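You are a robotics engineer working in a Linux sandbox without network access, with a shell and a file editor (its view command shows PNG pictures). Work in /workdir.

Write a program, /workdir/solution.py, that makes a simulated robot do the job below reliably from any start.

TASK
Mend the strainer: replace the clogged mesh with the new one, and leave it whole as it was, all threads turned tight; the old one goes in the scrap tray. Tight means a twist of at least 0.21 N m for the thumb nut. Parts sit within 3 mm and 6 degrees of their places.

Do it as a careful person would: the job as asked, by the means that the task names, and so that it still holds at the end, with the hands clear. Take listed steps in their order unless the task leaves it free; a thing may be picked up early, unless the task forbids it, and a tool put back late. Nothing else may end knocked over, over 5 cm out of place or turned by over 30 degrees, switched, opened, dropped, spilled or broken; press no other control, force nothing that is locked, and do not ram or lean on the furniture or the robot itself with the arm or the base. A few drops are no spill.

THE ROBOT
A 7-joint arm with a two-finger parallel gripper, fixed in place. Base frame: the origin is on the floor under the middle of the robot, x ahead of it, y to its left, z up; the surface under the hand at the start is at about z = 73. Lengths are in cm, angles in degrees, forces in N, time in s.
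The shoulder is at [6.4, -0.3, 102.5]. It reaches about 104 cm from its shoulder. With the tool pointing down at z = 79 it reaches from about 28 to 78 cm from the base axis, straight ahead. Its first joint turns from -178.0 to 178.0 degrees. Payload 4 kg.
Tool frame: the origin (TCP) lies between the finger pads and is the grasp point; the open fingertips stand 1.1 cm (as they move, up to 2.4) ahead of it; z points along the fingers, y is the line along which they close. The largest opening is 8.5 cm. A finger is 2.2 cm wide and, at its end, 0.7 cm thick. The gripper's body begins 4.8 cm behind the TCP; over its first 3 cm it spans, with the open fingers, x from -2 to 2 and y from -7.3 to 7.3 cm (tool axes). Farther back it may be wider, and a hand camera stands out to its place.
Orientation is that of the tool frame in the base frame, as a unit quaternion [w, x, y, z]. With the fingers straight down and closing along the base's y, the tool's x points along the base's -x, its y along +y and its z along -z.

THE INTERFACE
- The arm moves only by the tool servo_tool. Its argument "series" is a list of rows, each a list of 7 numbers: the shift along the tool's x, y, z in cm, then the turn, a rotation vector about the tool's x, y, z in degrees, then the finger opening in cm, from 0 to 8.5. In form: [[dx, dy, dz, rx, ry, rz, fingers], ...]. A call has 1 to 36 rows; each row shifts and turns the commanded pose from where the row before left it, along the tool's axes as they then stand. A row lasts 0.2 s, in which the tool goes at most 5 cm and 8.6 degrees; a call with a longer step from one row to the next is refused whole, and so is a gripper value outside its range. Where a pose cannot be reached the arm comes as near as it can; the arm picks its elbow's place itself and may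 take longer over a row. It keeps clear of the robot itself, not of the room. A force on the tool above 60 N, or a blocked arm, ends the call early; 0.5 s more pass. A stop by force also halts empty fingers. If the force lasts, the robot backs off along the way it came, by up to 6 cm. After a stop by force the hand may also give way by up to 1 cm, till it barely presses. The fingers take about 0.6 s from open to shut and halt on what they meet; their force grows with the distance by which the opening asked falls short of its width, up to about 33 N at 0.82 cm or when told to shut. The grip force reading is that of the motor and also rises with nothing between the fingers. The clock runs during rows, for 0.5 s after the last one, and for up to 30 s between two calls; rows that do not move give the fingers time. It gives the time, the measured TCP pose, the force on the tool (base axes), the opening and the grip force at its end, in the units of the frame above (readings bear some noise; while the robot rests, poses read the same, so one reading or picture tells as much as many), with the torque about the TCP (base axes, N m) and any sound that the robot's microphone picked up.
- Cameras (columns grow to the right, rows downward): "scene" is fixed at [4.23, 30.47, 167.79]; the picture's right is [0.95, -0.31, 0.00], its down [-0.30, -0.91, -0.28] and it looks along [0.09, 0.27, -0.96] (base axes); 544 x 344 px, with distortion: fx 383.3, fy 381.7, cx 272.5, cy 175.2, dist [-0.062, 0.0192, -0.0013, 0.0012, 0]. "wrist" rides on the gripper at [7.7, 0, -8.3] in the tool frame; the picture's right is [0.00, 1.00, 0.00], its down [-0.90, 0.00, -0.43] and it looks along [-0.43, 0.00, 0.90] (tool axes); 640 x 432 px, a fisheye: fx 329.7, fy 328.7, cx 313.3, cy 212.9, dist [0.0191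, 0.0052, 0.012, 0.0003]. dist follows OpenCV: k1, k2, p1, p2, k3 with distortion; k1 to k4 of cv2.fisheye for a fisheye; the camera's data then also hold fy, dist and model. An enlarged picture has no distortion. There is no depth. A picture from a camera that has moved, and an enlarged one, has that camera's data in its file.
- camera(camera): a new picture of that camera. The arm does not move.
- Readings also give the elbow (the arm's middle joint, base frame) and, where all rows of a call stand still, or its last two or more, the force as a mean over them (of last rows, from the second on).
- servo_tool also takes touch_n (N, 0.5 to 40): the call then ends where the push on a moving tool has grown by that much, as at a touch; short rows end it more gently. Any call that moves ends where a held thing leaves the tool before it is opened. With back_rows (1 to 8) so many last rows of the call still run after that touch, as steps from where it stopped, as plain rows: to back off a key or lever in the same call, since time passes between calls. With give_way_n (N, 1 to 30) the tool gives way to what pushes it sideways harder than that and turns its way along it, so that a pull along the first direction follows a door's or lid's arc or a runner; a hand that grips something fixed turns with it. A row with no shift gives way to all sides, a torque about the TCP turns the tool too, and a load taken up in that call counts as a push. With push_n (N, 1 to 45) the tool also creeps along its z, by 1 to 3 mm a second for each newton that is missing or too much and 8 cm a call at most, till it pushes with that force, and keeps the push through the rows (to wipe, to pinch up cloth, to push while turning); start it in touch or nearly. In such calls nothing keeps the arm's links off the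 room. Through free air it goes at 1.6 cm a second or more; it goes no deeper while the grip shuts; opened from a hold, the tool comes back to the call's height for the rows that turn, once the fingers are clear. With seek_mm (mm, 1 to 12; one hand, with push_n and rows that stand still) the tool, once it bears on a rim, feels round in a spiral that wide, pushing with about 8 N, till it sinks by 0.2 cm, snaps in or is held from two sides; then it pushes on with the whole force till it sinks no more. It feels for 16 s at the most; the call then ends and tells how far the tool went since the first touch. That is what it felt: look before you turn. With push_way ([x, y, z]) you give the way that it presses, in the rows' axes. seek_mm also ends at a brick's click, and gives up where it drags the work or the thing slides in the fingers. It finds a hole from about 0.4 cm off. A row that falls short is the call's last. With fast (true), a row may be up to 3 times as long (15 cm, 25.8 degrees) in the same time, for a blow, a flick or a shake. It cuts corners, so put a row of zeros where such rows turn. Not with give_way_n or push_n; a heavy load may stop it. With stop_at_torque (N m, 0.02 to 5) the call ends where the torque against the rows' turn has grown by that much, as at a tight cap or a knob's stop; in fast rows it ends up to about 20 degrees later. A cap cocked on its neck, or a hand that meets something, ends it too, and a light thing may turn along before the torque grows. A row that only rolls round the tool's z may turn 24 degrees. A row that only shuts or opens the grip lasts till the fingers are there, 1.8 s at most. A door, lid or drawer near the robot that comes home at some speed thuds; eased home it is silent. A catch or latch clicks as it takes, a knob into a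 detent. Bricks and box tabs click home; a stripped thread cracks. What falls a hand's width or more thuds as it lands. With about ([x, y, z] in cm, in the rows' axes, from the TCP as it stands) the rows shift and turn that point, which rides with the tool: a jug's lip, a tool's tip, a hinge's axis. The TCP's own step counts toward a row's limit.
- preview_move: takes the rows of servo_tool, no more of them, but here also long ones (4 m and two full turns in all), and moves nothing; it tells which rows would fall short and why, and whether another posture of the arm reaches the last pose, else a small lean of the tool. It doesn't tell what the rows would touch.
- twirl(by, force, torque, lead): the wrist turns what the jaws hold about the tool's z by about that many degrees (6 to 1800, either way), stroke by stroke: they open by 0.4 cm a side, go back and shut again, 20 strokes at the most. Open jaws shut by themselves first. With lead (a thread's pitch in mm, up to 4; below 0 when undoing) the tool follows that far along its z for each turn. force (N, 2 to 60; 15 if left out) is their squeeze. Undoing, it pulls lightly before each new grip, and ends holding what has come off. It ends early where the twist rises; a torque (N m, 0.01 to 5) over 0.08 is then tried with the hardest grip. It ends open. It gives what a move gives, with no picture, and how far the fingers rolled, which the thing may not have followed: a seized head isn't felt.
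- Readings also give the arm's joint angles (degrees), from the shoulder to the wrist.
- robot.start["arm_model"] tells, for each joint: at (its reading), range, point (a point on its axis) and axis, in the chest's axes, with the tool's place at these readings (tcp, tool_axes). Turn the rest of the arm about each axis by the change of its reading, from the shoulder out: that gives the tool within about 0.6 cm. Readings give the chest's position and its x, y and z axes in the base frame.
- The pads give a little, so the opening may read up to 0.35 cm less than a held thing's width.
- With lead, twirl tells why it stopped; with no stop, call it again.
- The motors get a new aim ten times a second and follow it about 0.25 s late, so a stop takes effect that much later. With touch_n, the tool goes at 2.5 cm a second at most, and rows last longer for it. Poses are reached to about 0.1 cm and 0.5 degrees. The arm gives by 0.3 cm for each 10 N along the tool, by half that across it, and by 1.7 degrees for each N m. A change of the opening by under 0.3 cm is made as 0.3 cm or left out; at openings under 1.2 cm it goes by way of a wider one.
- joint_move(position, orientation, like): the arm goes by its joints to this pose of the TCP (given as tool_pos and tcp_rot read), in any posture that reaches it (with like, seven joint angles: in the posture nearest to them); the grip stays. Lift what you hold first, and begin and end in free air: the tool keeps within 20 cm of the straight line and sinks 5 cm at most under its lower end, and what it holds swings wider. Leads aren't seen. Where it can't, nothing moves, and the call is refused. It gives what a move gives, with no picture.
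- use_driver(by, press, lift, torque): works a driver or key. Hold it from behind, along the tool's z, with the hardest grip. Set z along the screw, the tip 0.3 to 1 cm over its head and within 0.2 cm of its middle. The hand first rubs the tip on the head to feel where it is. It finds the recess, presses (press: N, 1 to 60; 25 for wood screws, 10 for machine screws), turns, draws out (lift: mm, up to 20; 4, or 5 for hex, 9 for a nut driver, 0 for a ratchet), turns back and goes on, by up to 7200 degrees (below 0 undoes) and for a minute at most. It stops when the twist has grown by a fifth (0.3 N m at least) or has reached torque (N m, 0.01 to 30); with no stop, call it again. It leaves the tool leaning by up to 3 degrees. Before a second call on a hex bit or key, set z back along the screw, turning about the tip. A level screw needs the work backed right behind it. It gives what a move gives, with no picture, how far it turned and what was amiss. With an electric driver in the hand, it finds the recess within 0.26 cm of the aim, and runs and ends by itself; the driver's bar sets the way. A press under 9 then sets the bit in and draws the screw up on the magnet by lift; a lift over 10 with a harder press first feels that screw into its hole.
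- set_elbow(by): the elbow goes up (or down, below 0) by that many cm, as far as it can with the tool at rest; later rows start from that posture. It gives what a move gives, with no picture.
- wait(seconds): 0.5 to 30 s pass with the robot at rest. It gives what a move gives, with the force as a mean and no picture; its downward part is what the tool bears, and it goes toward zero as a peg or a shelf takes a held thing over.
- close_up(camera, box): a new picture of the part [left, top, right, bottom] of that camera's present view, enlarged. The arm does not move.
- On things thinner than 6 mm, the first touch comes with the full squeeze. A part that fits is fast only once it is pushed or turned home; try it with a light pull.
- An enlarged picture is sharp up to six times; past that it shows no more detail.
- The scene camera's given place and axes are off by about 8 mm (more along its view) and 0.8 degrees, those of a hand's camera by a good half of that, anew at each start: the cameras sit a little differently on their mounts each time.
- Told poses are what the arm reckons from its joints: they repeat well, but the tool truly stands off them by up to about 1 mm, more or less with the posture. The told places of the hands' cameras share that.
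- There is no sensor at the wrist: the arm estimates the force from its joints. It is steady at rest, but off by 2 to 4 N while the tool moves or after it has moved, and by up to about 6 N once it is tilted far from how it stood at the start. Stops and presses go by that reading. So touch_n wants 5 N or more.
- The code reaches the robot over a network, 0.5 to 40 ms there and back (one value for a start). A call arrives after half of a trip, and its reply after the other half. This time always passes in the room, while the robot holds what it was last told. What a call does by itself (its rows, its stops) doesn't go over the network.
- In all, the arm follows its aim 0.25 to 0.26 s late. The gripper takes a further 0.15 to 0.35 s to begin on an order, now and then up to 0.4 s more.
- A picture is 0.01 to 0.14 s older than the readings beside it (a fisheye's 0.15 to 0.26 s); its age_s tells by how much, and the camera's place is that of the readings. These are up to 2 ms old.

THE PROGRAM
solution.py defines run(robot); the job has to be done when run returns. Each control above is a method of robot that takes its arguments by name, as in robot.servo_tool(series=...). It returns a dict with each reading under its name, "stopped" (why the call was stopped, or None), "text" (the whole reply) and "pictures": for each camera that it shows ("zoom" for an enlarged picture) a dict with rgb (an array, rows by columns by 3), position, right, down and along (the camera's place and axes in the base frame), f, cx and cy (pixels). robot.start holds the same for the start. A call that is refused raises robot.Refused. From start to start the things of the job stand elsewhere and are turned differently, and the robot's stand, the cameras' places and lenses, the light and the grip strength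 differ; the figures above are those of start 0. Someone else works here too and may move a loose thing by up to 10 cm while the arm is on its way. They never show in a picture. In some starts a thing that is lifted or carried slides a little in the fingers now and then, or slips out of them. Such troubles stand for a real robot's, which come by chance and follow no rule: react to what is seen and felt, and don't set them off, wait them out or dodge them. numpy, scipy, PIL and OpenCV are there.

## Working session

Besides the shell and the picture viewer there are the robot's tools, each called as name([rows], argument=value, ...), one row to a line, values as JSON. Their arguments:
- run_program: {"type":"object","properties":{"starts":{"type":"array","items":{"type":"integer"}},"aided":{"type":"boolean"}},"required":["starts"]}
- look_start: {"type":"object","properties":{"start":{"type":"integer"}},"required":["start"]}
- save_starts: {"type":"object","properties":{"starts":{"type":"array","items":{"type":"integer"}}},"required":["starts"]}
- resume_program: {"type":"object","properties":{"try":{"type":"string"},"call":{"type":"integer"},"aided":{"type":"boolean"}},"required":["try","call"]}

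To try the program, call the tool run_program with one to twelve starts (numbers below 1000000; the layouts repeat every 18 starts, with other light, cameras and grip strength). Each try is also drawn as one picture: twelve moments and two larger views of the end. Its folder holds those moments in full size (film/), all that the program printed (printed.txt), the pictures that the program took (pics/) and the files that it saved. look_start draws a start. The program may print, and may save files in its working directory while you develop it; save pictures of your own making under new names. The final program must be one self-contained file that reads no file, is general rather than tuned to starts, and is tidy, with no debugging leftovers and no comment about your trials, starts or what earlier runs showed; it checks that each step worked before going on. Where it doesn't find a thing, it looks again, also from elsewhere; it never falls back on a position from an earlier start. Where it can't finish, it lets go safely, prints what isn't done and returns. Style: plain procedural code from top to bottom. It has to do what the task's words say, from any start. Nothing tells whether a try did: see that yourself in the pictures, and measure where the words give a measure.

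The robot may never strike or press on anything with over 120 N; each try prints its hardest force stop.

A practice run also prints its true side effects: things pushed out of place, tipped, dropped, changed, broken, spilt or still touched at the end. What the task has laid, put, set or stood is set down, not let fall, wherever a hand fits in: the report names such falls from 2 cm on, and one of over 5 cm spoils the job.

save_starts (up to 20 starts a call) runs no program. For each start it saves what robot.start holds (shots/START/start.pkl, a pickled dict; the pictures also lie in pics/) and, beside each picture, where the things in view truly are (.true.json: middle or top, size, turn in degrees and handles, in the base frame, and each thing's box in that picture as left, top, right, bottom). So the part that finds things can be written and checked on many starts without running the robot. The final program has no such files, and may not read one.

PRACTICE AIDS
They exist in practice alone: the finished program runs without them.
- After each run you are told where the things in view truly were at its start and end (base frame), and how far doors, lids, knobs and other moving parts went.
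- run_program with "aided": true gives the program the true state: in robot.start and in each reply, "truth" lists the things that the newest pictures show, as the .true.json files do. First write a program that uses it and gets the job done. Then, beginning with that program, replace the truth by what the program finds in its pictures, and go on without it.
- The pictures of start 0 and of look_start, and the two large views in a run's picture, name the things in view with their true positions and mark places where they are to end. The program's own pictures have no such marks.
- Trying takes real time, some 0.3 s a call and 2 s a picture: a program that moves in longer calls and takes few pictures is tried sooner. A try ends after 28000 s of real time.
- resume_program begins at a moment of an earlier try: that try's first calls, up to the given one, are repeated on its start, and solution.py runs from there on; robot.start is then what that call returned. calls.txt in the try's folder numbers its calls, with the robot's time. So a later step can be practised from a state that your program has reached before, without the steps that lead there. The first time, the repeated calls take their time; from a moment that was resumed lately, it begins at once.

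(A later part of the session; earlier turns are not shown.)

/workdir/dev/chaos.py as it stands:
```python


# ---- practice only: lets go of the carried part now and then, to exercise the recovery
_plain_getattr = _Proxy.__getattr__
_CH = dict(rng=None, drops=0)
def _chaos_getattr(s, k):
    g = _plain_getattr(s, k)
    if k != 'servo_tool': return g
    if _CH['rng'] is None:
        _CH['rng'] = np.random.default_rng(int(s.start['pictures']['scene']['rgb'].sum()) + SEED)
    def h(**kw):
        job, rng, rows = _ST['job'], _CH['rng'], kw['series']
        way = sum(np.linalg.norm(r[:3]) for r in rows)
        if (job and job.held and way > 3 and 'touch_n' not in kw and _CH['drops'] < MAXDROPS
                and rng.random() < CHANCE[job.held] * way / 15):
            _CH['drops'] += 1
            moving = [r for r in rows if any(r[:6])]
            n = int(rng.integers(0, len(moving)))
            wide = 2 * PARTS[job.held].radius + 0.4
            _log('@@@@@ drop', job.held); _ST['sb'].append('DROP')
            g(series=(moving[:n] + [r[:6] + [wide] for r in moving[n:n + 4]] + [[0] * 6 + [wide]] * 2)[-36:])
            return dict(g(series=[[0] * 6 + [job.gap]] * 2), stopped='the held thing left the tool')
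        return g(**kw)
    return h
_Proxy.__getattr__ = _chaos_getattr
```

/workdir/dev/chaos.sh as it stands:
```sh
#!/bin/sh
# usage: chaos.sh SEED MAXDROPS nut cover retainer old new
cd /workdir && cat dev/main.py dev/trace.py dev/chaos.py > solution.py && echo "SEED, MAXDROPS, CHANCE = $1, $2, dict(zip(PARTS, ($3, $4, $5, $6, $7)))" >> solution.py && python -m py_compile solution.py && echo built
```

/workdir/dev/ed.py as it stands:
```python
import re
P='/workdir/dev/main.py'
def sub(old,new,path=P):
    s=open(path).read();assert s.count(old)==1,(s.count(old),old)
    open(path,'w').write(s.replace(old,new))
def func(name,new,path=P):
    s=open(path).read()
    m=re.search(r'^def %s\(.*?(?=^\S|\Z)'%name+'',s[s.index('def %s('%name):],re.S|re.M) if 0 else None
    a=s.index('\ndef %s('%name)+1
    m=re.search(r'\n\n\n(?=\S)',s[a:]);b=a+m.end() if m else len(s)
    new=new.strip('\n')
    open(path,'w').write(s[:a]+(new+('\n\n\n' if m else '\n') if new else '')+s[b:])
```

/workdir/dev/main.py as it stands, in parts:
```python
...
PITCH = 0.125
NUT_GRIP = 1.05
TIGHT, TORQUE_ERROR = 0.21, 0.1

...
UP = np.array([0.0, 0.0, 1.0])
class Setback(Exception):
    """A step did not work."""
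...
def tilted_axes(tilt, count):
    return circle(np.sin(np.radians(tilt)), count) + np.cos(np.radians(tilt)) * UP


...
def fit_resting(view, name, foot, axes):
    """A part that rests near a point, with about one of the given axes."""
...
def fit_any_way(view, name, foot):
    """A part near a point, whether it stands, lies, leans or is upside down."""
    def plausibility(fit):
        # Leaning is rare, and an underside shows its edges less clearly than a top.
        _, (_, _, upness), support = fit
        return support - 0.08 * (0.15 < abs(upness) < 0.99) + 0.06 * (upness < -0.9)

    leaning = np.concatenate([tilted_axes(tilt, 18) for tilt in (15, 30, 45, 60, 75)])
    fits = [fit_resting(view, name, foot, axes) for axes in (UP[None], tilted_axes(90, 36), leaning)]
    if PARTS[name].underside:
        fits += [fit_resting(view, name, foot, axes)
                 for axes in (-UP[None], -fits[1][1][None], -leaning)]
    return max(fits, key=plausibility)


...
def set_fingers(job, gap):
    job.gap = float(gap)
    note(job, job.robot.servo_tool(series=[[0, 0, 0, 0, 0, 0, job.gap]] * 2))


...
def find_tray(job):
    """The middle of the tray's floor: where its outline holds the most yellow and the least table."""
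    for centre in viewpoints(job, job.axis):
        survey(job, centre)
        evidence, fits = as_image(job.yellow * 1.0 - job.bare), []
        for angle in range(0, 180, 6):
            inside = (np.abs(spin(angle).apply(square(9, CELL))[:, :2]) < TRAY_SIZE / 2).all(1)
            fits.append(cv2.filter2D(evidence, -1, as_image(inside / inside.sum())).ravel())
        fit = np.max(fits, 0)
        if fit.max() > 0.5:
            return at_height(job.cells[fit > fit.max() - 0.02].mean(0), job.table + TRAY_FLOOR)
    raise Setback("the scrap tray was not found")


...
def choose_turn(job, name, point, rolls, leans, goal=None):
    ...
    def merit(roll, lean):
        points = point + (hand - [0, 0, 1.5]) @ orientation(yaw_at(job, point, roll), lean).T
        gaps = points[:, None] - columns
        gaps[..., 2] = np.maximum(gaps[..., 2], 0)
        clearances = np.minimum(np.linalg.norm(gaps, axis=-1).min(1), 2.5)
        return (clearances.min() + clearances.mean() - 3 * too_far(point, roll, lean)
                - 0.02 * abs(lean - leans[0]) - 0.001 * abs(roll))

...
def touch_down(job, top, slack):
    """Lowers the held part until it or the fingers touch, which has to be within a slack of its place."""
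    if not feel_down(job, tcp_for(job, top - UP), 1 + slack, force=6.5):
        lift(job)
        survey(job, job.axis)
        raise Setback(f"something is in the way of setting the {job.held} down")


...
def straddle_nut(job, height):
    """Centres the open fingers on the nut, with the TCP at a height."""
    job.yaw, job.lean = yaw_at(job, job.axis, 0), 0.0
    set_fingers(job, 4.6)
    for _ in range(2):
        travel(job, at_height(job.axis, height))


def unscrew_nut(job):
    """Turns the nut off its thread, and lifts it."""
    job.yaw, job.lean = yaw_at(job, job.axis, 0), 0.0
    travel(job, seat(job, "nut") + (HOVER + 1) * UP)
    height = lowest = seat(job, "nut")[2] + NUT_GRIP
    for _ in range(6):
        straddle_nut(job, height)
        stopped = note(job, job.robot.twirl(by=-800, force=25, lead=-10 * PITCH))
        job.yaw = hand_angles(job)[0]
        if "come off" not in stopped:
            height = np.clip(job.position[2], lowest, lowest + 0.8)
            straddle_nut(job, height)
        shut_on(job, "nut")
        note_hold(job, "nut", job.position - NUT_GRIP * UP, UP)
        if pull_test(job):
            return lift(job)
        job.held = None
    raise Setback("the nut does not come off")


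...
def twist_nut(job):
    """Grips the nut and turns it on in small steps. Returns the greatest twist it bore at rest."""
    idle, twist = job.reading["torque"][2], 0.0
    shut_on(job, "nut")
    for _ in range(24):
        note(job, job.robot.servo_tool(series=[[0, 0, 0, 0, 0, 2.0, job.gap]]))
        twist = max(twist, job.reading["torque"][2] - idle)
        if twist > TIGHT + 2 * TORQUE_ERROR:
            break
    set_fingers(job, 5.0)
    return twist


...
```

run_program(starts=[100,101,102,103,104,105,106,107,108,109,110,111])

```text
start 100: the program ran to its end; ended at 930 s after 290 calls; force stops 0; side effects: none; picture: runs/033_start100/film.png
truly, at the start (base frame, cm): new mesh middle [74.1, -9.7, 76.1], turned -147.0 degrees; strainer cover middle [67.1, -7.0, 80.7], turned -90.0 degrees; thumb nut middle [67.1, -7.0, 86.1], turned -90.0 degrees; clogged mesh middle [67.1, -7.0, 79.9], turned -90.0 degrees; scrap top [58.0, 8.3, 73.4], turned -96.0 degrees
truly, at the end (base frame, cm): new mesh middle [67.0, -7.0, 79.9], turned -131.0 degrees; strainer cover middle [67.1, -7.0, 80.7], turned -87.0 degrees; thumb nut middle [67.1, -7.0, 86.1], turned 130.0 degrees; clogged mesh middle [58.1, 8.5, 76.5], turned -52.0 degrees; scrap top [58.0, 8.3, 73.4], turned -96.0 degrees; scrap tray middle [58.0, 8.3, 74.1], turned -96.0 degrees; leaflet middle [91.6, 3.3, 86.3], turned -82.0 degrees; neck seal middle [62.6, 29.5, 73.6], turned -90.0 degrees
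The strainer is mended.
calls 290 the cover slipped out of the fingers #82; the retainer slipped out of the fingers #192; twist 0.51

start 101: the program ran to its end; ended at 835 s after 252 calls; force stops 0; side effects: none; picture: runs/033_start101/film.png
truly, at the start (base frame, cm): new mesh middle [30.0, 49.9, 76.1], turned -180.0 degrees; strainer cover middle [55.9, 39.0, 80.7], turned -45.0 degrees; thumb nut middle [55.9, 39.0, 86.1], turned -45.0 degrees; clogged mesh middle [55.9, 39.0, 79.9], turned -45.0 degrees; scrap top [69.0, 20.9, 73.4], turned -52.0 degrees
truly, at the end (base frame, cm): new mesh middle [56.0, 38.9, 79.9], turned 82.0 degrees; strainer cover middle [56.0, 39.0, 80.7], turned -44.0 degrees; thumb nut middle [55.9, 39.0, 86.1], turned 4.0 degrees; clogged mesh middle [69.6, 21.1, 76.5], turned -79.0 degrees; scrap top [69.0, 20.9, 73.4], turned -52.0 degrees; leaflet middle [77.7, 53.0, 86.3], turned -57.0 degrees; scrap tray middle [69.0, 20.9, 74.1], turned -52.0 degrees; neck seal middle [26.9, 61.6, 73.6], turned -45.0 degrees
The strainer is mended.
calls 252 twist 0.60

start 102: the program ran to its end; ended at 823 s after 244 calls; force stops 0; side effects: none; picture: runs/033_start102/film.png
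truly, at the start (base frame, cm): new mesh middle [64.2, 11.4, 76.1], turned -15.0 degrees; strainer cover middle [67.1, -7.0, 80.7], turned -90.0 degrees; thumb nut middle [67.1, -7.0, 86.1], turned -90.0 degrees; clogged mesh middle [67.1, -7.0, 79.9], turned -90.0 degrees; scrap top [69.6, -20.1, 73.4], turned -95.0 degrees
truly, at the end (base frame, cm): new mesh middle [67.1, -6.9, 79.9], turned -87.0 degrees; strainer cover middle [67.1, -6.9, 80.7], turned -89.0 degrees; thumb nut middle [67.1, -7.0, 86.1], turned 136.0 degrees; clogged mesh middle [69.8, -20.3, 76.5], turned -115.0 degrees; scrap top [69.6, -20.1, 73.4], turned -95.0 degrees; scrap tray middle [69.6, -20.1, 74.1], turned -95.0 degrees; leaflet middle [91.9, -17.4, 86.3], turned -88.0 degrees; neck seal middle [62.6, 29.5, 73.6], turned -90.0 degrees
The strainer is mended.
calls 244 twist 0.58

start 103: the program ran to its end; ended at 824 s after 243 calls; force stops 0; side effects: none; picture: runs/033_start103/film.png
truly, at the start (base frame, cm): new mesh middle [71.5, -7.0, 76.1], turned -18.0 degrees; strainer cover middle [62.1, -12.0, 80.7], turned -90.0 degrees; thumb nut middle [62.1, -12.0, 86.1], turned -90.0 degrees; clogged mesh middle [62.1, -12.0, 79.9], turned -90.0 degrees; scrap top [65.7, -25.1, 73.4], turned -65.0 degrees; scrap tray middle [65.7, -25.1, 74.1], turned -65.0 degrees
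truly, at the end (base frame, cm): new mesh middle [62.1, -12.0, 79.9], turned -55.0 degrees; strainer cover middle [62.1, -12.0, 80.7], turned -91.0 degrees; thumb nut middle [62.1, -12.0, 86.1], turned 140.0 degrees; clogged mesh middle [65.8, -25.3, 76.5], turned -100.0 degrees; scrap top [65.7, -25.2, 73.4], turned -65.0 degrees; scrap tray middle [65.7, -25.2, 74.1], turned -65.0 degrees; leaflet middle [88.7, -13.1, 86.3], turned -97.0 degrees; neck seal middle [57.6, 24.5, 73.6], turned -90.0 degrees
The strainer is mended.
calls 243 twist 0.45

start 104: the program ran to its end; ended at 837 s after 241 calls; force stops 0; side effects: none; picture: runs/033_start104/film.png
truly, at the start (base frame, cm): new mesh middle [16.6, -45.1, 76.1], turned -84.0 degrees; strainer cover middle [28.3, -59.5, 80.7], turned -135.0 degrees; thumb nut middle [28.3, -59.5, 86.1], turned -135.0 degrees; clogged mesh middle [28.3, -59.5, 79.9], turned -135.0 degrees; scrap top [19.1, -76.6, 73.4], turned -146.0 degrees; neck seal middle [51.0, -30.5, 73.6], turned -135.0 degrees; valve ball middle [54.2, -23.1, 74.3], turned -135.0 degrees; screw collar middle [59.8, -30.8, 74.8], turned 45.0 degrees; ball rest middle [54.2, -23.1, 73.4], turned 45.0 degrees; pump head middle [63.5, -38.5, 74.3], turned 135.0 degrees; dispenser pot middle [67.9, -19.9, 78.4], turned -135.0 degrees
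truly, at the end (base frame, cm): new mesh middle [28.4, -59.4, 79.9], turned -92.0 degrees; strainer cover middle [28.4, -59.5, 80.7], turned -135.0 degrees; thumb nut middle [28.3, -59.5, 86.1], turned 66.0 degrees; clogged mesh middle [19.1, -76.7, 76.5], turned -131.0 degrees; scrap top [19.1, -76.6, 73.4], turned -146.0 degrees; scrap tray middle [19.1, -76.6, 74.1], turned -146.0 degrees; leaflet middle [45.0, -81.6, 86.3], turned -129.0 degrees; neck seal middle [51.0, -30.5, 73.6], turned -135.0 degrees
The strainer is mended.
calls 241 twist 0.54

start 105: the program ran to its end; ended at 825 s after 253 calls; force stops 0; side effects: none; picture: runs/033_start105/film.png
truly, at the start (base frame, cm): new mesh middle [46.7, 7.2, 76.1], turned -46.0 degrees; strainer cover middle [62.1, -7.0, 80.7], turned -90.0 degrees; thumb nut middle [62.1, -7.0, 86.1], turned -90.0 degrees; clogged mesh middle [62.1, -7.0, 79.9], turned -90.0 degrees; scrap top [56.8, -24.0, 73.4], turned -60.0 degrees; scrap tray middle [56.8, -24.0, 74.1], turned -60.0 degrees
truly, at the end (base frame, cm): new mesh middle [62.2, -7.0, 79.9], turned -23.0 degrees; strainer cover middle [62.2, -7.0, 80.7], turned -90.0 degrees; thumb nut middle [62.1, -7.0, 86.1], turned 76.0 degrees; clogged mesh middle [57.1, -24.3, 76.5], turned -108.0 degrees; scrap top [56.8, -24.0, 73.4], turned -60.0 degrees; leaflet middle [87.4, -9.5, 86.3], turned -103.0 degrees; scrap tray middle [56.8, -24.0, 74.1], turned -60.0 degrees; neck seal middle [57.6, 29.5, 73.6], turned -90.0 degrees
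The strainer is mended.
calls 253 the new mesh is no longer where it was seen #136; twist 0.43

start 106: the program ran to its end; ended at 805 s after 240 calls; force stops 0; side effects: none; picture: runs/033_start106/film.png
truly, at the start (base frame, cm): new mesh middle [64.4, 4.1, 76.1], turned 119.0 degrees; strainer cover middle [57.1, -7.0, 80.7], turned -90.0 degrees; thumb nut middle [57.1, -7.0, 86.1], turned -90.0 degrees; clogged mesh middle [57.1, -7.0, 79.9], turned -90.0 degrees; scrap top [60.0, -21.3, 73.4], turned -114.0 degrees
truly, at the end (base frame, cm): new mesh middle [57.1, -7.0, 79.9], turned 63.0 degrees; strainer cover middle [57.1, -7.0, 80.7], turned -89.0 degrees; thumb nut middle [57.1, -7.0, 86.1], turned 104.0 degrees; clogged mesh middle [60.4, -21.4, 76.5], turned -103.0 degrees; scrap top [60.0, -21.3, 73.4], turned -114.0 degrees; scrap tray middle [60.0, -21.3, 74.1], turned -114.0 degrees; leaflet middle [83.2, -15.4, 86.3], turned -84.0 degrees; neck seal middle [52.6, 29.5, 73.6], turned -90.0 degrees
The strainer is mended.
calls 240 twist 0.48

start 107: the program ran to its end; ended at 803 s after 240 calls; force stops 0; side effects: none; picture: runs/033_start107/film.png
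truly, at the start (base frame, cm): new mesh middle [34.0, 56.4, 76.1], turned 27.0 degrees; strainer cover middle [52.4, 42.5, 80.7], turned -45.0 degrees; thumb nut middle [52.4, 42.5, 86.1], turned -45.0 degrees; clogged mesh middle [52.4, 42.5, 79.9], turned -45.0 degrees; scrap top [56.5, 27.3, 73.4], turned -59.0 degrees
truly, at the end (base frame, cm): new mesh middle [52.5, 42.5, 79.9], turned -39.0 degrees; strainer cover middle [52.4, 42.5, 80.7], turned -45.0 degrees; thumb nut middle [52.4, 42.5, 86.1], turned 87.0 degrees; clogged mesh middle [56.9, 27.0, 76.5], turned -45.0 degrees; scrap top [56.6, 27.3, 73.4], turned -59.0 degrees; leaflet middle [62.7, 64.2, 86.3], turned -39.0 degrees; scrap tray middle [56.6, 27.3, 74.1], turned -59.0 degrees; neck seal middle [23.4, 65.1, 73.6], turned -45.0 degrees
The strainer is mended.
calls 240 twist 0.43

start 108: the program ran to its end; ended at 816 s after 243 calls; force stops 0; side effects: none; picture: runs/033_start108/film.png
truly, at the start (base frame, cm): new mesh middle [0.6, 54.4, 76.1], turned -81.0 degrees; strainer cover middle [7.0, 62.1, 80.7], turned 0.0 degrees; thumb nut middle [7.0, 62.1, 86.1], turned 0.0 degrees; clogged mesh middle [7.0, 62.1, 79.9], turned 0.0 degrees; scrap top [25.0, 58.4, 73.4], turned 28.0 degrees; scrap tray middle [25.0, 58.4, 74.1], turned 28.0 degrees
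truly, at the end (base frame, cm): new mesh middle [7.0, 62.1, 79.9], turned 162.0 degrees; strainer cover middle [7.0, 62.1, 80.7], turned 4.0 degrees; thumb nut middle [7.0, 62.1, 86.1], turned 131.0 degrees; clogged mesh middle [25.3, 58.4, 76.5], turned -17.0 degrees; scrap top [25.0, 58.4, 73.4], turned 28.0 degrees; scrap tray middle [25.0, 58.4, 74.1], turned 28.0 degrees; leaflet middle [17.6, 87.7, 86.3], turned -9.0 degrees; neck seal middle [-29.5, 57.6, 73.6], turned 0.0 degrees
The strainer is mended.
calls 243 twist 0.49

start 109: the program ran to its end; ended at 814 s after 243 calls; force stops 0; side effects: none; picture: runs/033_start109/film.png
truly, at the start (base frame, cm): new mesh middle [52.6, 59.8, 76.1], turned 152.0 degrees; mesh retainer middle [52.4, 42.5, 83.7], turned -45.0 degrees; strainer cover middle [52.4, 42.5, 80.7], turned -45.0 degrees; thumb nut middle [52.4, 42.5, 86.1], turned -45.0 degrees; clogged mesh middle [52.4, 42.5, 79.9], turned -45.0 degrees; scrap top [54.8, 26.2, 73.4], turned -58.0 degrees; scrap tray middle [54.8, 26.2, 74.1], turned -58.0 degrees
truly, at the end (base frame, cm): new mesh middle [52.4, 42.6, 79.9], turned 146.0 degrees; strainer cover middle [52.4, 42.5, 80.7], turned -45.0 degrees; thumb nut middle [52.4, 42.5, 86.1], turned -87.0 degrees; clogged mesh middle [54.9, 26.0, 76.5], turned -60.0 degrees; scrap top [54.8, 26.2, 73.4], turned -58.0 degrees; scrap tray middle [54.8, 26.2, 74.1], turned -58.0 degrees; leaflet middle [67.1, 67.4, 86.3], turned -43.0 degrees; neck seal middle [23.4, 65.1, 73.6], turned -45.0 degrees
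The strainer is mended.
calls 243 twist 0.43

start 110: the program ran to its end; ended at 816 s after 251 calls; force stops 0; side effects: none; picture: runs/033_start110/film.png
truly, at the start (base frame, cm): new mesh middle [45.3, -3.4, 76.1], turned -23.0 degrees; strainer cover middle [57.1, -12.0, 80.7], turned -90.0 degrees; thumb nut middle [57.1, -12.0, 86.1], turned -90.0 degrees; clogged mesh middle [57.1, -12.0, 79.9], turned -90.0 degrees; scrap top [53.2, -26.4, 73.4], turned -70.0 degrees; scrap tray middle [53.2, -26.4, 74.1], turned -70.0 degrees
truly, at the end (base frame, cm): new mesh middle [57.2, -12.0, 79.9], turned -28.0 degrees; strainer cover middle [57.1, -11.9, 80.7], turned -90.0 degrees; thumb nut middle [57.1, -12.0, 86.1], turned 103.0 degrees; clogged mesh middle [53.3, -26.4, 76.5], turned -90.0 degrees; scrap top [53.2, -26.4, 73.4], turned -70.0 degrees; scrap tray middle [53.2, -26.4, 74.1], turned -70.0 degrees; leaflet middle [85.5, -16.3, 86.3], turned -94.0 degrees; neck seal middle [52.6, 24.5, 73.6], turned -90.0 degrees
The strainer is mended.
calls 251 twist 0.49

start 111: the program ran to its end; ended at 1103 s after 378 calls; force stops 0; side effects: none; picture: runs/033_start111/film.png
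truly, at the start (base frame, cm): new mesh middle [44.2, -2.0, 76.1], turned -126.0 degrees; strainer cover middle [62.1, -12.0, 80.7], turned -90.0 degrees; thumb nut middle [62.1, -12.0, 86.1], turned -90.0 degrees; clogged mesh middle [62.1, -12.0, 79.9], turned -90.0 degrees; scrap top [56.4, -32.0, 73.4], turned -119.0 degrees; scrap tray middle [56.4, -32.0, 74.1], turned -119.0 degrees
truly, at the end (base frame, cm): new mesh middle [62.1, -12.0, 79.9], turned -42.0 degrees; strainer cover middle [62.2, -12.0, 80.7], turned -94.0 degrees; thumb nut middle [62.1, -12.0, 86.1], turned -50.0 degrees; clogged mesh middle [56.6, -32.2, 76.5], turned -80.0 degrees; scrap top [56.4, -32.0, 73.4], turned -119.0 degrees; leaflet middle [85.8, -11.2, 86.3], turned -79.0 degrees; scrap tray middle [56.4, -32.0, 74.1], turned -119.0 degrees; neck seal middle [57.6, 24.5, 73.6], turned -90.0 degrees
The strainer is mended.
calls 378 heard thud #61; the nut slipped out of the fingers #62; the new mesh slipped out of the fingers #168; the cover slipped out of the fingers #272; the nut slipped out of the fingers #321; twist 0.51
```

View /workdir/runs/033_start111/film.png

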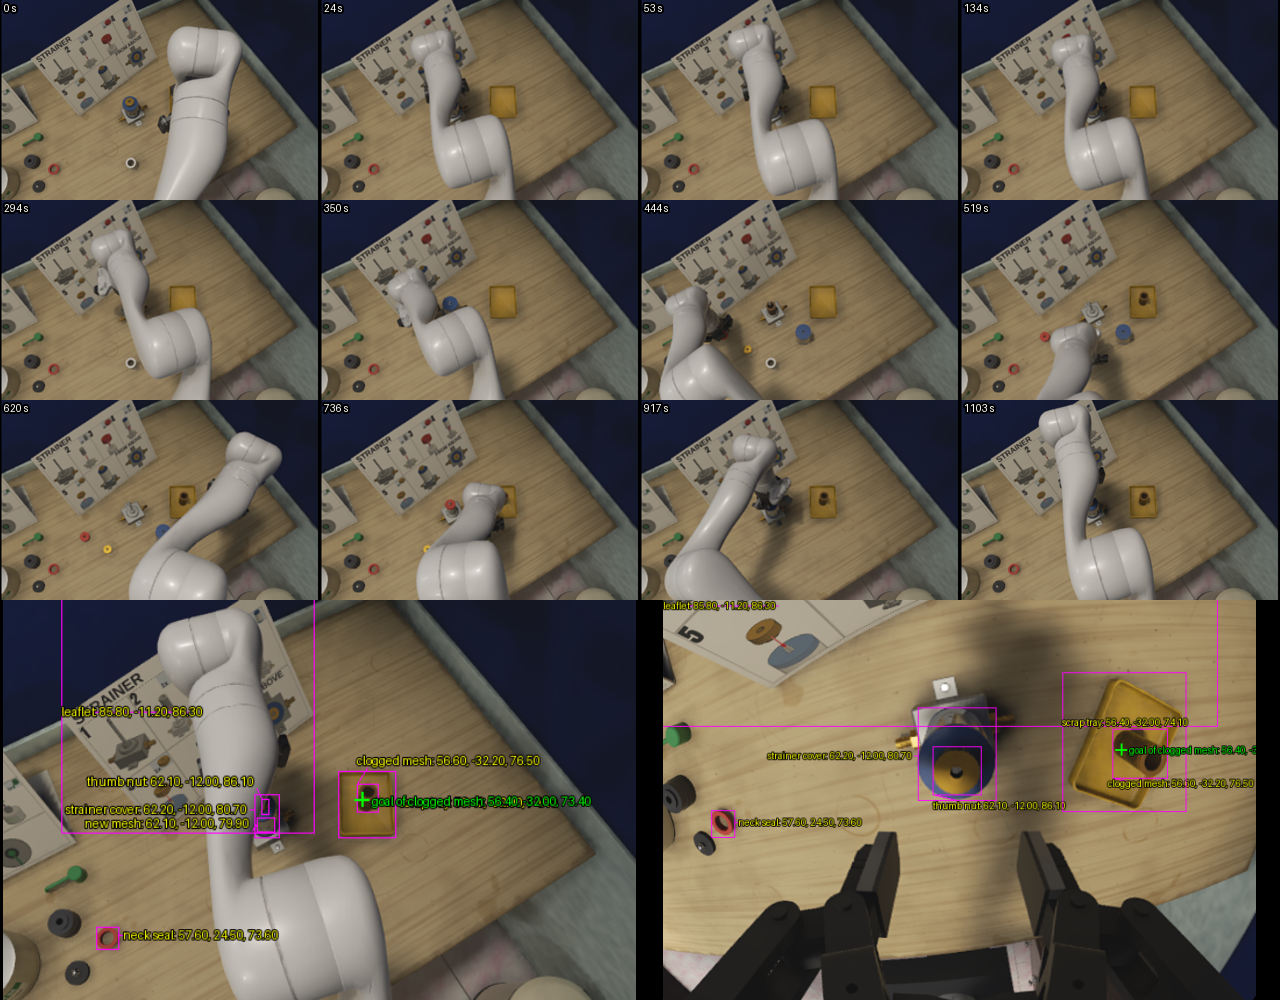

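```bash
cd /workdir; for r in runs/033_start1*; do echo -n "$r joint moves: $(grep -c ' joint {' $r/log.txt) max|q3| "; grep -o " q \[[^]]*\]" $r/log.txt | tr -d 'q[],' | awk '{a=$3<0?-$3:$3; if(a>m)m=a; b=$7<0?-$7:$7; if(b>n)n=b} END{print m, "max|q7|", n}'; done; grep -h "reach" runs/033_start1*/log.txt | cut -c1-250 | head
```

```text
runs/033_start100 joint moves: 1 max|q3| 41 max|q7| 163
runs/033_start101 joint moves: 1 max|q3| 40 max|q7| 163
runs/033_start102 joint moves: 1 max|q3| 41 max|q7| 163
runs/033_start103 joint moves: 1 max|q3| 48 max|q7| 168
runs/033_start104 joint moves: 1 max|q3| 47 max|q7| 160
runs/033_start105 joint moves: 1 max|q3| 47 max|q7| 167
runs/033_start106 joint moves: 1 max|q3| 53 max|q7| 170
runs/033_start107 joint moves: 1 max|q3| 42 max|q7| 162
runs/033_start108 joint moves: 1 max|q3| 50 max|q7| 160
runs/033_start109 joint moves: 1 max|q3| 86 max|q7| 166
runs/033_start110 joint moves: 1 max|q3| 53 max|q7| 171
runs/033_start111 joint moves: 1 max|q3| 61 max|q7| 168
```

```bash
cd /workdir/dev; python - <<'EOF'
from ed import *
sub('''    fits = [fit_resting(view, name, foot, axes) for axes in (UP[None], tilted_axes(90, 36), leaning)]
''','''    fits = [fit_resting(view, name, foot, axes)
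            for axes in (UP[None], tilted_axes(90, 36), leaning)]
''')
sub("""The middle of the tray's floor: where its outline holds the most yellow and the least table.""","""The middle of the tray's floor: where its outline holds most yellow and least table.""")
sub("""Lowers the held part until it or the fingers touch, which has to be within a slack of its place.""","""Lowers the held part until it or the fingers touch, within a slack of its place.""")
sub("np.minimum(np.linalg.norm(gaps, axis=-1).min(1), 2.5)","np.linalg.norm(gaps, axis=-1).min(1, initial=2.5)")
sub('''        job.held = None
    raise Setback("the nut does not come off")''','''        job.held = None
        set_fingers(job, NUT_OPENING)
    raise Setback("the nut does not come off")''')
sub("    set_fingers(job, 4.6)\n","    set_fingers(job, NUT_OPENING)\n")
sub("    set_fingers(job, 5.0)\n","    set_fingers(job, NUT_OPENING)\n")
sub("NUT_GRIP = 1.05\n","NUT_GRIP, NUT_OPENING = 1.05, 4.6\n")
EOF
awk 'length>100' main.py; python - <<'EOF'
import ast,re
s=open('/workdir/dev/main.py').read();t=ast.parse(s)
names=[n.name for n in t.body if isinstance(n,(ast.FunctionDef,ast.ClassDef))]
for n in t.body:
    if isinstance(n,ast.Assign):
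        names+=[x.id for x in ast.walk(n.targets[0]) if isinstance(x,ast.Name)]
print([n for n in names if len(re.findall(r'\b%s\b'%n,s))<2], len(s.splitlines()))
for f in ast.walk(t):
    if isinstance(f,ast.FunctionDef):
        st={x.id for x in ast.walk(f) if isinstance(x,ast.Name) and isinstance(x.ctx,ast.Store)}|{a.arg for a in f.args.args}
        ld={x.id for x in ast.walk(f) if isinstance(x,ast.Name) and isinstance(x.ctx,ast.Load)}
        if st-ld-{'_'}: print(f.name,st-ld-{'_'})
        sh=(st&set(names))
        if sh: print('shadows',f.name,sh)
EOF
cd ..; sh dev/chaos.sh 11 4 0.2 0.25 0.15 0.25 0.35
```

```text
['run'] 1333
shadows fit_upright {'rise'}
shadows look_closely {'rise'}
shadows likely_feet {'lift'}
built
```

run_program(starts=[72,82,83,84,85,86,87,88,89,90,91,93], aided=true)

```text
start 72: the program ran to its end; ended at 1371 s after 511 calls; force stops 0; side effects: none; picture: runs/034_start72/film.png
truly, at the start (base frame, cm): new mesh middle [0.6, 54.4, 76.1], turned -81.0 degrees; mesh retainer middle [7.0, 62.1, 83.7], turned 0.0 degrees; strainer cover middle [7.0, 62.1, 80.7], turned 0.0 degrees; thumb nut middle [7.0, 62.1, 86.1], turned 0.0 degrees; clogged mesh middle [7.0, 62.1, 79.9], turned 0.0 degrees; scrap top [25.0, 58.4, 73.4], turned 28.0 degrees
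truly, at the end (base frame, cm): new mesh middle [7.0, 62.1, 79.9], turned 154.0 degrees; strainer cover middle [6.9, 62.2, 80.7], turned -45.0 degrees; thumb nut middle [7.0, 62.1, 86.1], turned 79.0 degrees; clogged mesh middle [25.7, 58.8, 76.5], turned 57.0 degrees; scrap top [25.4, 58.3, 73.4], turned 27.0 degrees; scrap tray middle [25.4, 58.3, 74.1], turned 27.0 degrees; leaflet middle [17.6, 87.7, 86.3], turned -9.0 degrees; neck seal middle [-29.5, 57.6, 73.6], turned 0.0 degrees
The strainer is mended.
calls 511 DROP; heard thud #120; the old mesh slipped out of the fingers #122; DROP; the old mesh slipped out of the fingers #198; DROP; heard thud #337; the cover slipped out of the fingers #339; DROP; the nut slipped out of the fingers #420; dragged; the fingers did not close on the nut #455; twist 0.49

start 82: the program ran to its end; ended at 1250 s after 726 calls; force stops 0; side effects: none; picture: runs/034_start82/film.png
truly, at the start (base frame, cm): new mesh middle [74.1, -9.7, 76.1], turned -147.0 degrees; mesh retainer middle [67.1, -7.0, 83.7], turned -90.0 degrees; strainer cover middle [67.1, -7.0, 80.7], turned -90.0 degrees; thumb nut middle [67.1, -7.0, 86.1], turned -90.0 degrees; clogged mesh middle [67.1, -7.0, 79.9], turned -90.0 degrees; scrap top [58.0, 8.3, 73.4], turned -96.0 degrees
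truly, at the end (base frame, cm): new mesh middle [51.6, -58.6, 74.8], turned -113.0 degrees; mesh retainer middle [48.8, -28.5, 73.7], turned -137.0 degrees; strainer cover middle [58.6, -20.0, 77.7], turned -104.0 degrees; thumb nut middle [51.5, -6.9, 73.8], turned 94.0 degrees; clogged mesh middle [58.3, 8.6, 76.5], turned -71.0 degrees; scrap top [58.0, 8.3, 73.4], turned -96.0 degrees
Stopped: the new mesh was not found. Not done: fit the new mesh, refit the retainer, refit the cover, start the nut on its thread, tighten the nut.
calls 726 DROP; the retainer slipped out of the fingers #101; DROP; the old mesh slipped out of the fingers #145; DROP; the new mesh slipped out of the fingers #210; the new mesh is no longer where it was seen #309; the new mesh is no longer where it was seen #395; the new mesh is no longer where it was seen #484; the new mesh is no longer where it was seen #572; the new mesh was not found #650; the new mesh was not found #726

start 83: the program ran to its end; ended at 1196 s after 418 calls; force stops 0; side effects: dp head was pushed out of place; picture: runs/034_start83/film.png
truly, at the start (base frame, cm): new mesh middle [30.0, 49.9, 76.1], turned -180.0 degrees; strainer cover middle [55.9, 39.0, 80.7], turned -45.0 degrees; thumb nut middle [55.9, 39.0, 86.1], turned -45.0 degrees; clogged mesh middle [55.9, 39.0, 79.9], turned -45.0 degrees; scrap top [69.0, 20.9, 73.4], turned -52.0 degrees; scrap tray middle [69.0, 20.9, 74.1], turned -52.0 degrees
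truly, at the end (base frame, cm): new mesh middle [56.0, 38.9, 79.9], turned 143.0 degrees; strainer cover middle [55.9, 39.0, 80.7], turned 85.0 degrees; thumb nut middle [55.9, 39.0, 86.1], turned 94.0 degrees; clogged mesh middle [69.4, 21.2, 76.5], turned -109.0 degrees; scrap top [69.0, 20.9, 73.4], turned -52.0 degrees; leaflet middle [77.7, 53.0, 86.3], turned -57.0 degrees; scrap tray middle [69.0, 20.9, 74.1], turned -52.0 degrees; neck seal middle [26.9, 61.6, 73.6], turned -45.0 degrees
The strainer is mended.
calls 418 DROP; heard thud #82; the cover slipped out of the fingers #84; DROP; the new mesh slipped out of the fingers #198; DROP; the new mesh slipped out of the fingers #225; DROP; the new mesh slipped out of the fingers #270; the retainer slipped out of the fingers #320; twist 0.45

start 84: the program ran to its end; ended at 1249 s after 464 calls; force stops 0; side effects: none; picture: runs/034_start84/film.png
truly, at the start (base frame, cm): new mesh middle [64.2, 11.4, 76.1], turned -15.0 degrees; strainer cover middle [67.1, -7.0, 80.7], turned -90.0 degrees; thumb nut middle [67.1, -7.0, 86.1], turned -90.0 degrees; clogged mesh middle [67.1, -7.0, 79.9], turned -90.0 degrees; scrap top [69.6, -20.1, 73.4], turned -95.0 degrees
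truly, at the end (base frame, cm): 
The strainer is mended.
calls 464 DROP; heard thud #121; the old mesh slipped out of the fingers #123; DROP; the new mesh slipped out of the fingers #183; DROP; the new mesh slipped out of the fingers #209; DROP; the new mesh slipped out of the fingers #296; twist 0.46

start 85: the program ran to its end; ended at 992 s after 336 calls; force stops 0; side effects: none; picture: runs/034_start85/film.png
truly, at the start (base frame, cm): new mesh middle [71.5, -7.0, 76.1], turned -18.0 degrees; strainer cover middle [62.1, -12.0, 80.7], turned -90.0 degrees; thumb nut middle [62.1, -12.0, 86.1], turned -90.0 degrees; clogged mesh middle [62.1, -12.0, 79.9], turned -90.0 degrees; scrap top [65.7, -25.1, 73.4], turned -65.0 degrees
truly, at the end (base frame, cm): new mesh middle [62.2, -12.0, 79.9], turned -29.0 degrees; strainer cover middle [62.1, -12.0, 80.7], turned -91.0 degrees; thumb nut middle [62.1, -12.0, 86.1], turned 73.0 degrees; clogged mesh middle [65.8, -25.2, 76.5], turned -100.0 degrees; scrap top [65.7, -25.1, 73.4], turned -65.0 degrees; scrap tray middle [65.7, -25.1, 74.1], turned -65.0 degrees; leaflet middle [88.7, -13.1, 86.3], turned -97.0 degrees; neck seal middle [57.6, 24.5, 73.6], turned -90.0 degrees
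The strainer is mended.
calls 336 DROP; the new mesh slipped out of the fingers #144; DROP; heard thud #168; the new mesh slipped out of the fingers #170; twist 0.43

start 86: the program ran to its end; ended at 1525 s after 620 calls; force stops 0; side effects: none; picture: runs/034_start86/film.png
truly, at the start (base frame, cm): new mesh middle [16.6, -45.1, 76.1], turned -84.0 degrees; strainer cover middle [28.4, -59.5, 80.7], turned -135.0 degrees; thumb nut middle [28.4, -59.5, 86.1], turned -135.0 degrees; clogged mesh middle [28.4, -59.5, 79.9], turned -135.0 degrees; scrap top [19.1, -76.6, 73.4], turned -146.0 degrees
truly, at the end (base frame, cm): new mesh middle [28.3, -59.5, 79.9], turned -78.0 degrees; strainer cover middle [28.4, -59.5, 80.7], turned 116.0 degrees; thumb nut middle [28.4, -59.5, 86.1], turned 63.0 degrees; clogged mesh middle [18.1, -76.1, 76.5], turned 55.0 degrees; scrap top [18.2, -75.7, 73.4], turned -140.0 degrees; scrap tray middle [18.2, -75.7, 74.1], turned -140.0 degrees; leaflet middle [45.9, -82.6, 86.3], turned -127.0 degrees; neck seal middle [51.0, -30.5, 73.6], turned -135.0 degrees
The strainer is mended.
calls 620 DROP; the cover slipped out of the fingers #82; DROP; the cover slipped out of the fingers #108; DROP; the old mesh slipped out of the fingers #196; DROP; the old mesh slipped out of the fingers #248; dragged; something is in the way of gripping the old mesh #368; the arm did not get where it should #410; twist 0.56

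start 87: the program ran to its end; ended at 1050 s after 368 calls; force stops 0; side effects: none; picture: runs/034_start87/film.png
truly, at the start (base frame, cm): new mesh middle [46.7, 7.2, 76.1], turned -46.0 degrees; strainer cover middle [62.1, -7.0, 80.7], turned -90.0 degrees; thumb nut middle [62.1, -7.0, 86.1], turned -90.0 degrees; clogged mesh middle [62.1, -7.0, 79.9], turned -90.0 degrees; scrap top [56.8, -24.0, 73.4], turned -60.0 degrees; scrap tray middle [56.8, -24.0, 74.1], turned -60.0 degrees
truly, at the end (base frame, cm): new mesh middle [62.1, -7.0, 79.9], turned -171.0 degrees; strainer cover middle [62.2, -6.9, 80.7], turned -88.0 degrees; thumb nut middle [62.1, -7.0, 86.1], turned 70.0 degrees; clogged mesh middle [56.8, -24.2, 76.5], turned -96.0 degrees; scrap top [56.8, -24.0, 73.4], turned -60.0 degrees; leaflet middle [87.4, -9.5, 86.3], turned -103.0 degrees; scrap tray middle [56.8, -24.0, 74.1], turned -60.0 degrees; neck seal middle [57.6, 29.5, 73.6], turned -90.0 degrees
The strainer is mended.
calls 368 DROP; the cover slipped out of the fingers #83; DROP; heard thud #125; the retainer slipped out of the fingers #127; DROP; the old mesh slipped out of the fingers #171; DROP; the old mesh slipped out of the fingers #208; twist 0.54

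start 88: the program ran to its end; ended at 1050 s after 349 calls; force stops 0; side effects: none; picture: runs/034_start88/film.png
truly, at the start (base frame, cm): new mesh middle [64.3, 4.2, 76.1], turned 120.0 degrees; mesh retainer middle [57.1, -7.0, 83.7], turned -90.0 degrees; strainer cover middle [57.1, -7.0, 80.7], turned -90.0 degrees; thumb nut middle [57.1, -7.0, 86.1], turned -90.0 degrees; clogged mesh middle [57.1, -7.0, 79.9], turned -90.0 degrees; scrap top [60.0, -21.2, 73.4], turned -114.0 degrees; valve ball middle [49.6, 37.0, 74.3], turned -90.0 degrees; neck seal middle [52.6, 29.5, 73.6], turned -90.0 degrees; ball rest middle [49.6, 37.0, 73.4], turned 90.0 degrees; screw collar middle [59.1, 35.5, 74.8], turned 90.0 degrees; dispenser pot middle [57.1, 49.0, 78.4], turned -90.0 degrees
truly, at the end (base frame, cm): new mesh middle [57.1, -7.0, 79.9], turned 46.0 degrees; mesh retainer middle [57.2, -7.0, 83.7], turned -51.0 degrees; strainer cover middle [57.1, -7.0, 80.7], turned -89.0 degrees; thumb nut middle [57.1, -7.0, 86.1], turned 26.0 degrees; clogged mesh middle [60.3, -21.4, 76.5], turned -103.0 degrees; scrap top [60.1, -21.2, 73.4], turned -114.0 degrees; scrap tray middle [60.1, -21.2, 74.1], turned -114.0 degrees; leaflet middle [83.2, -15.3, 86.3], turned -84.0 degrees; neck seal middle [52.6, 29.5, 73.6], turned -90.0 degrees
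The strainer is mended.
calls 349 DROP; the retainer slipped out of the fingers #103; DROP; the retainer slipped out of the fingers #190; DROP; the cover slipped out of the fingers #236; DROP; heard thud #285; the nut slipped out of the fingers #287; twist 0.51

start 89: the program ran to its end; ended at 1464 s after 548 calls; force stops 0; side effects: none; picture: runs/034_start89/film.png
truly, at the start (base frame, cm): new mesh middle [34.0, 56.4, 76.1], turned 27.0 degrees; mesh retainer middle [52.4, 42.5, 83.7], turned -45.0 degrees; strainer cover middle [52.4, 42.5, 80.7], turned -45.0 degrees; thumb nut middle [52.4, 42.5, 86.1], turned -45.0 degrees; clogged mesh middle [52.4, 42.5, 79.9], turned -45.0 degrees; scrap top [56.5, 27.3, 73.4], turned -59.0 degrees
truly, at the end (base frame, cm): 
The strainer is mended.
calls 548 DROP; heard thud, thud #83; the cover slipped out of the fingers #85; DROP; the cover slipped out of the fingers #113; DROP; heard thud #207; the old mesh slipped out of the fingers #209; dragged; something is in the way of gripping the old mesh #256; dragged; something is in the way of gripping the old mesh #306; DROP; the old mesh slipped out of the fingers #351; twist 0.45

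start 90: the program ran to its end; ended at 1128 s after 381 calls; force stops 0; side effects: none; picture: runs/034_start90/film.png
truly, at the start (base frame, cm): new mesh middle [0.7, 54.4, 76.1], turned -81.0 degrees; strainer cover middle [7.0, 62.1, 80.7], turned 0.0 degrees; thumb nut middle [7.0, 62.1, 86.1], turned 0.0 degrees; clogged mesh middle [7.0, 62.1, 79.9], turned 0.0 degrees; scrap top [25.0, 58.4, 73.4], turned 28.0 degrees; scrap tray middle [25.0, 58.4, 74.1], turned 28.0 degrees
truly, at the end (base frame, cm): new mesh middle [7.0, 62.1, 79.9], turned 156.0 degrees; strainer cover middle [7.1, 62.1, 80.7], turned -161.0 degrees; thumb nut middle [7.0, 62.1, 86.1], turned 131.0 degrees; clogged mesh middle [25.3, 58.1, 76.5], turned -33.0 degrees; scrap top [25.0, 58.5, 73.4], turned 28.0 degrees; scrap tray middle [25.0, 58.5, 74.1], turned 28.0 degrees; leaflet middle [17.7, 87.7, 86.3], turned -9.0 degrees; neck seal middle [-29.5, 57.6, 73.6], turned 0.0 degrees
The strainer is mended.
calls 379 DROP; the cover slipped out of the fingers #83; DROP; heard thud #107; the cover slipped out of the fingers #109; DROP; the cover slipped out of the fingers #134; DROP; the cover slipped out of the fingers #160; twist 0.45

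start 91: the program ran to its end; ended at 1409 s after 670 calls; force stops 0; side effects: os nut on the floor; picture: runs/034_start91/film.png
truly, at the start (base frame, cm): new mesh middle [52.6, 59.8, 76.1], turned 152.0 degrees; strainer cover middle [52.4, 42.5, 80.7], turned -45.0 degrees; thumb nut middle [52.4, 42.5, 86.1], turned -45.0 degrees; clogged mesh middle [52.4, 42.5, 79.9], turned -45.0 degrees; scrap top [54.8, 26.2, 73.4], turned -58.0 degrees; scrap tray middle [54.8, 26.2, 74.1], turned -58.0 degrees
truly, at the end (base frame, cm): new mesh middle [52.6, 59.8, 76.1], turned 152.0 degrees; strainer cover middle [52.4, 42.5, 80.7], turned -45.0 degrees; clogged mesh middle [52.4, 42.5, 79.9], turned -45.0 degrees; scrap top [54.8, 26.2, 73.4], turned -58.0 degrees; scrap tray middle [54.8, 26.2, 74.1], turned -58.0 degrees; leaflet middle [67.1, 67.4, 86.3], turned -43.0 degrees; neck seal middle [23.4, 65.1, 73.6], turned -45.0 degrees; pump head middle [31.4, 77.7, 74.3], turned -135.0 degrees
Stopped: the nut is no longer where it was seen. Not done: take off the nut, take off the cover, take off the retainer, put the clogged mesh in the tray, fit the new mesh, refit the retainer, refit the cover, start the nut on its thread, tighten the nut.
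calls 670 DROP; heard thud, thud #63; the nut slipped out of the fingers #65; the nut is no longer where it was seen #180; the nut is no longer where it was seen #300; the nut is no longer where it was seen #434; the nut is no longer where it was seen #549; the nut is no longer where it was seen #669

start 93: the program ran to its end; ended at 1363 s after 541 calls; force stops 0; side effects: none; picture: runs/034_start93/film.png
truly, at the start (base frame, cm): new mesh middle [44.2, -2.1, 76.1], turned -126.0 degrees; strainer cover middle [62.1, -12.0, 80.7], turned -90.0 degrees; thumb nut middle [62.1, -12.0, 86.1], turned -90.0 degrees; clogged mesh middle [62.1, -12.0, 79.9], turned -90.0 degrees; scrap top [56.4, -32.0, 73.4], turned -119.0 degrees; scrap tray middle [56.4, -32.0, 74.1], turned -119.0 degrees
truly, at the end (base frame, cm): new mesh middle [62.2, -12.0, 79.9], turned -65.0 degrees; strainer cover middle [62.1, -12.0, 80.7], turned -90.0 degrees; thumb nut middle [62.1, -12.0, 86.1], turned -107.0 degrees; clogged mesh middle [56.4, -32.7, 76.5], turned 102.0 degrees; scrap top [56.2, -32.4, 73.4], turned -117.0 degrees; leaflet middle [85.8, -11.2, 86.3], turned -79.0 degrees; scrap tray middle [56.2, -32.4, 74.1], turned -117.0 degrees; neck seal middle [57.6, 24.5, 73.6], turned -90.0 degrees
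The strainer is mended.
calls 541 DROP; the nut slipped out of the fingers #62; the nut is no longer where it was seen #83; DROP; the retainer slipped out of the fingers #148; DROP; heard thud #190; the old mesh slipped out of the fingers #192; dragged; something is in the hand's way #289; DROP; heard thud #381; the new mesh slipped out of the fingers #383; twist 0.45
```

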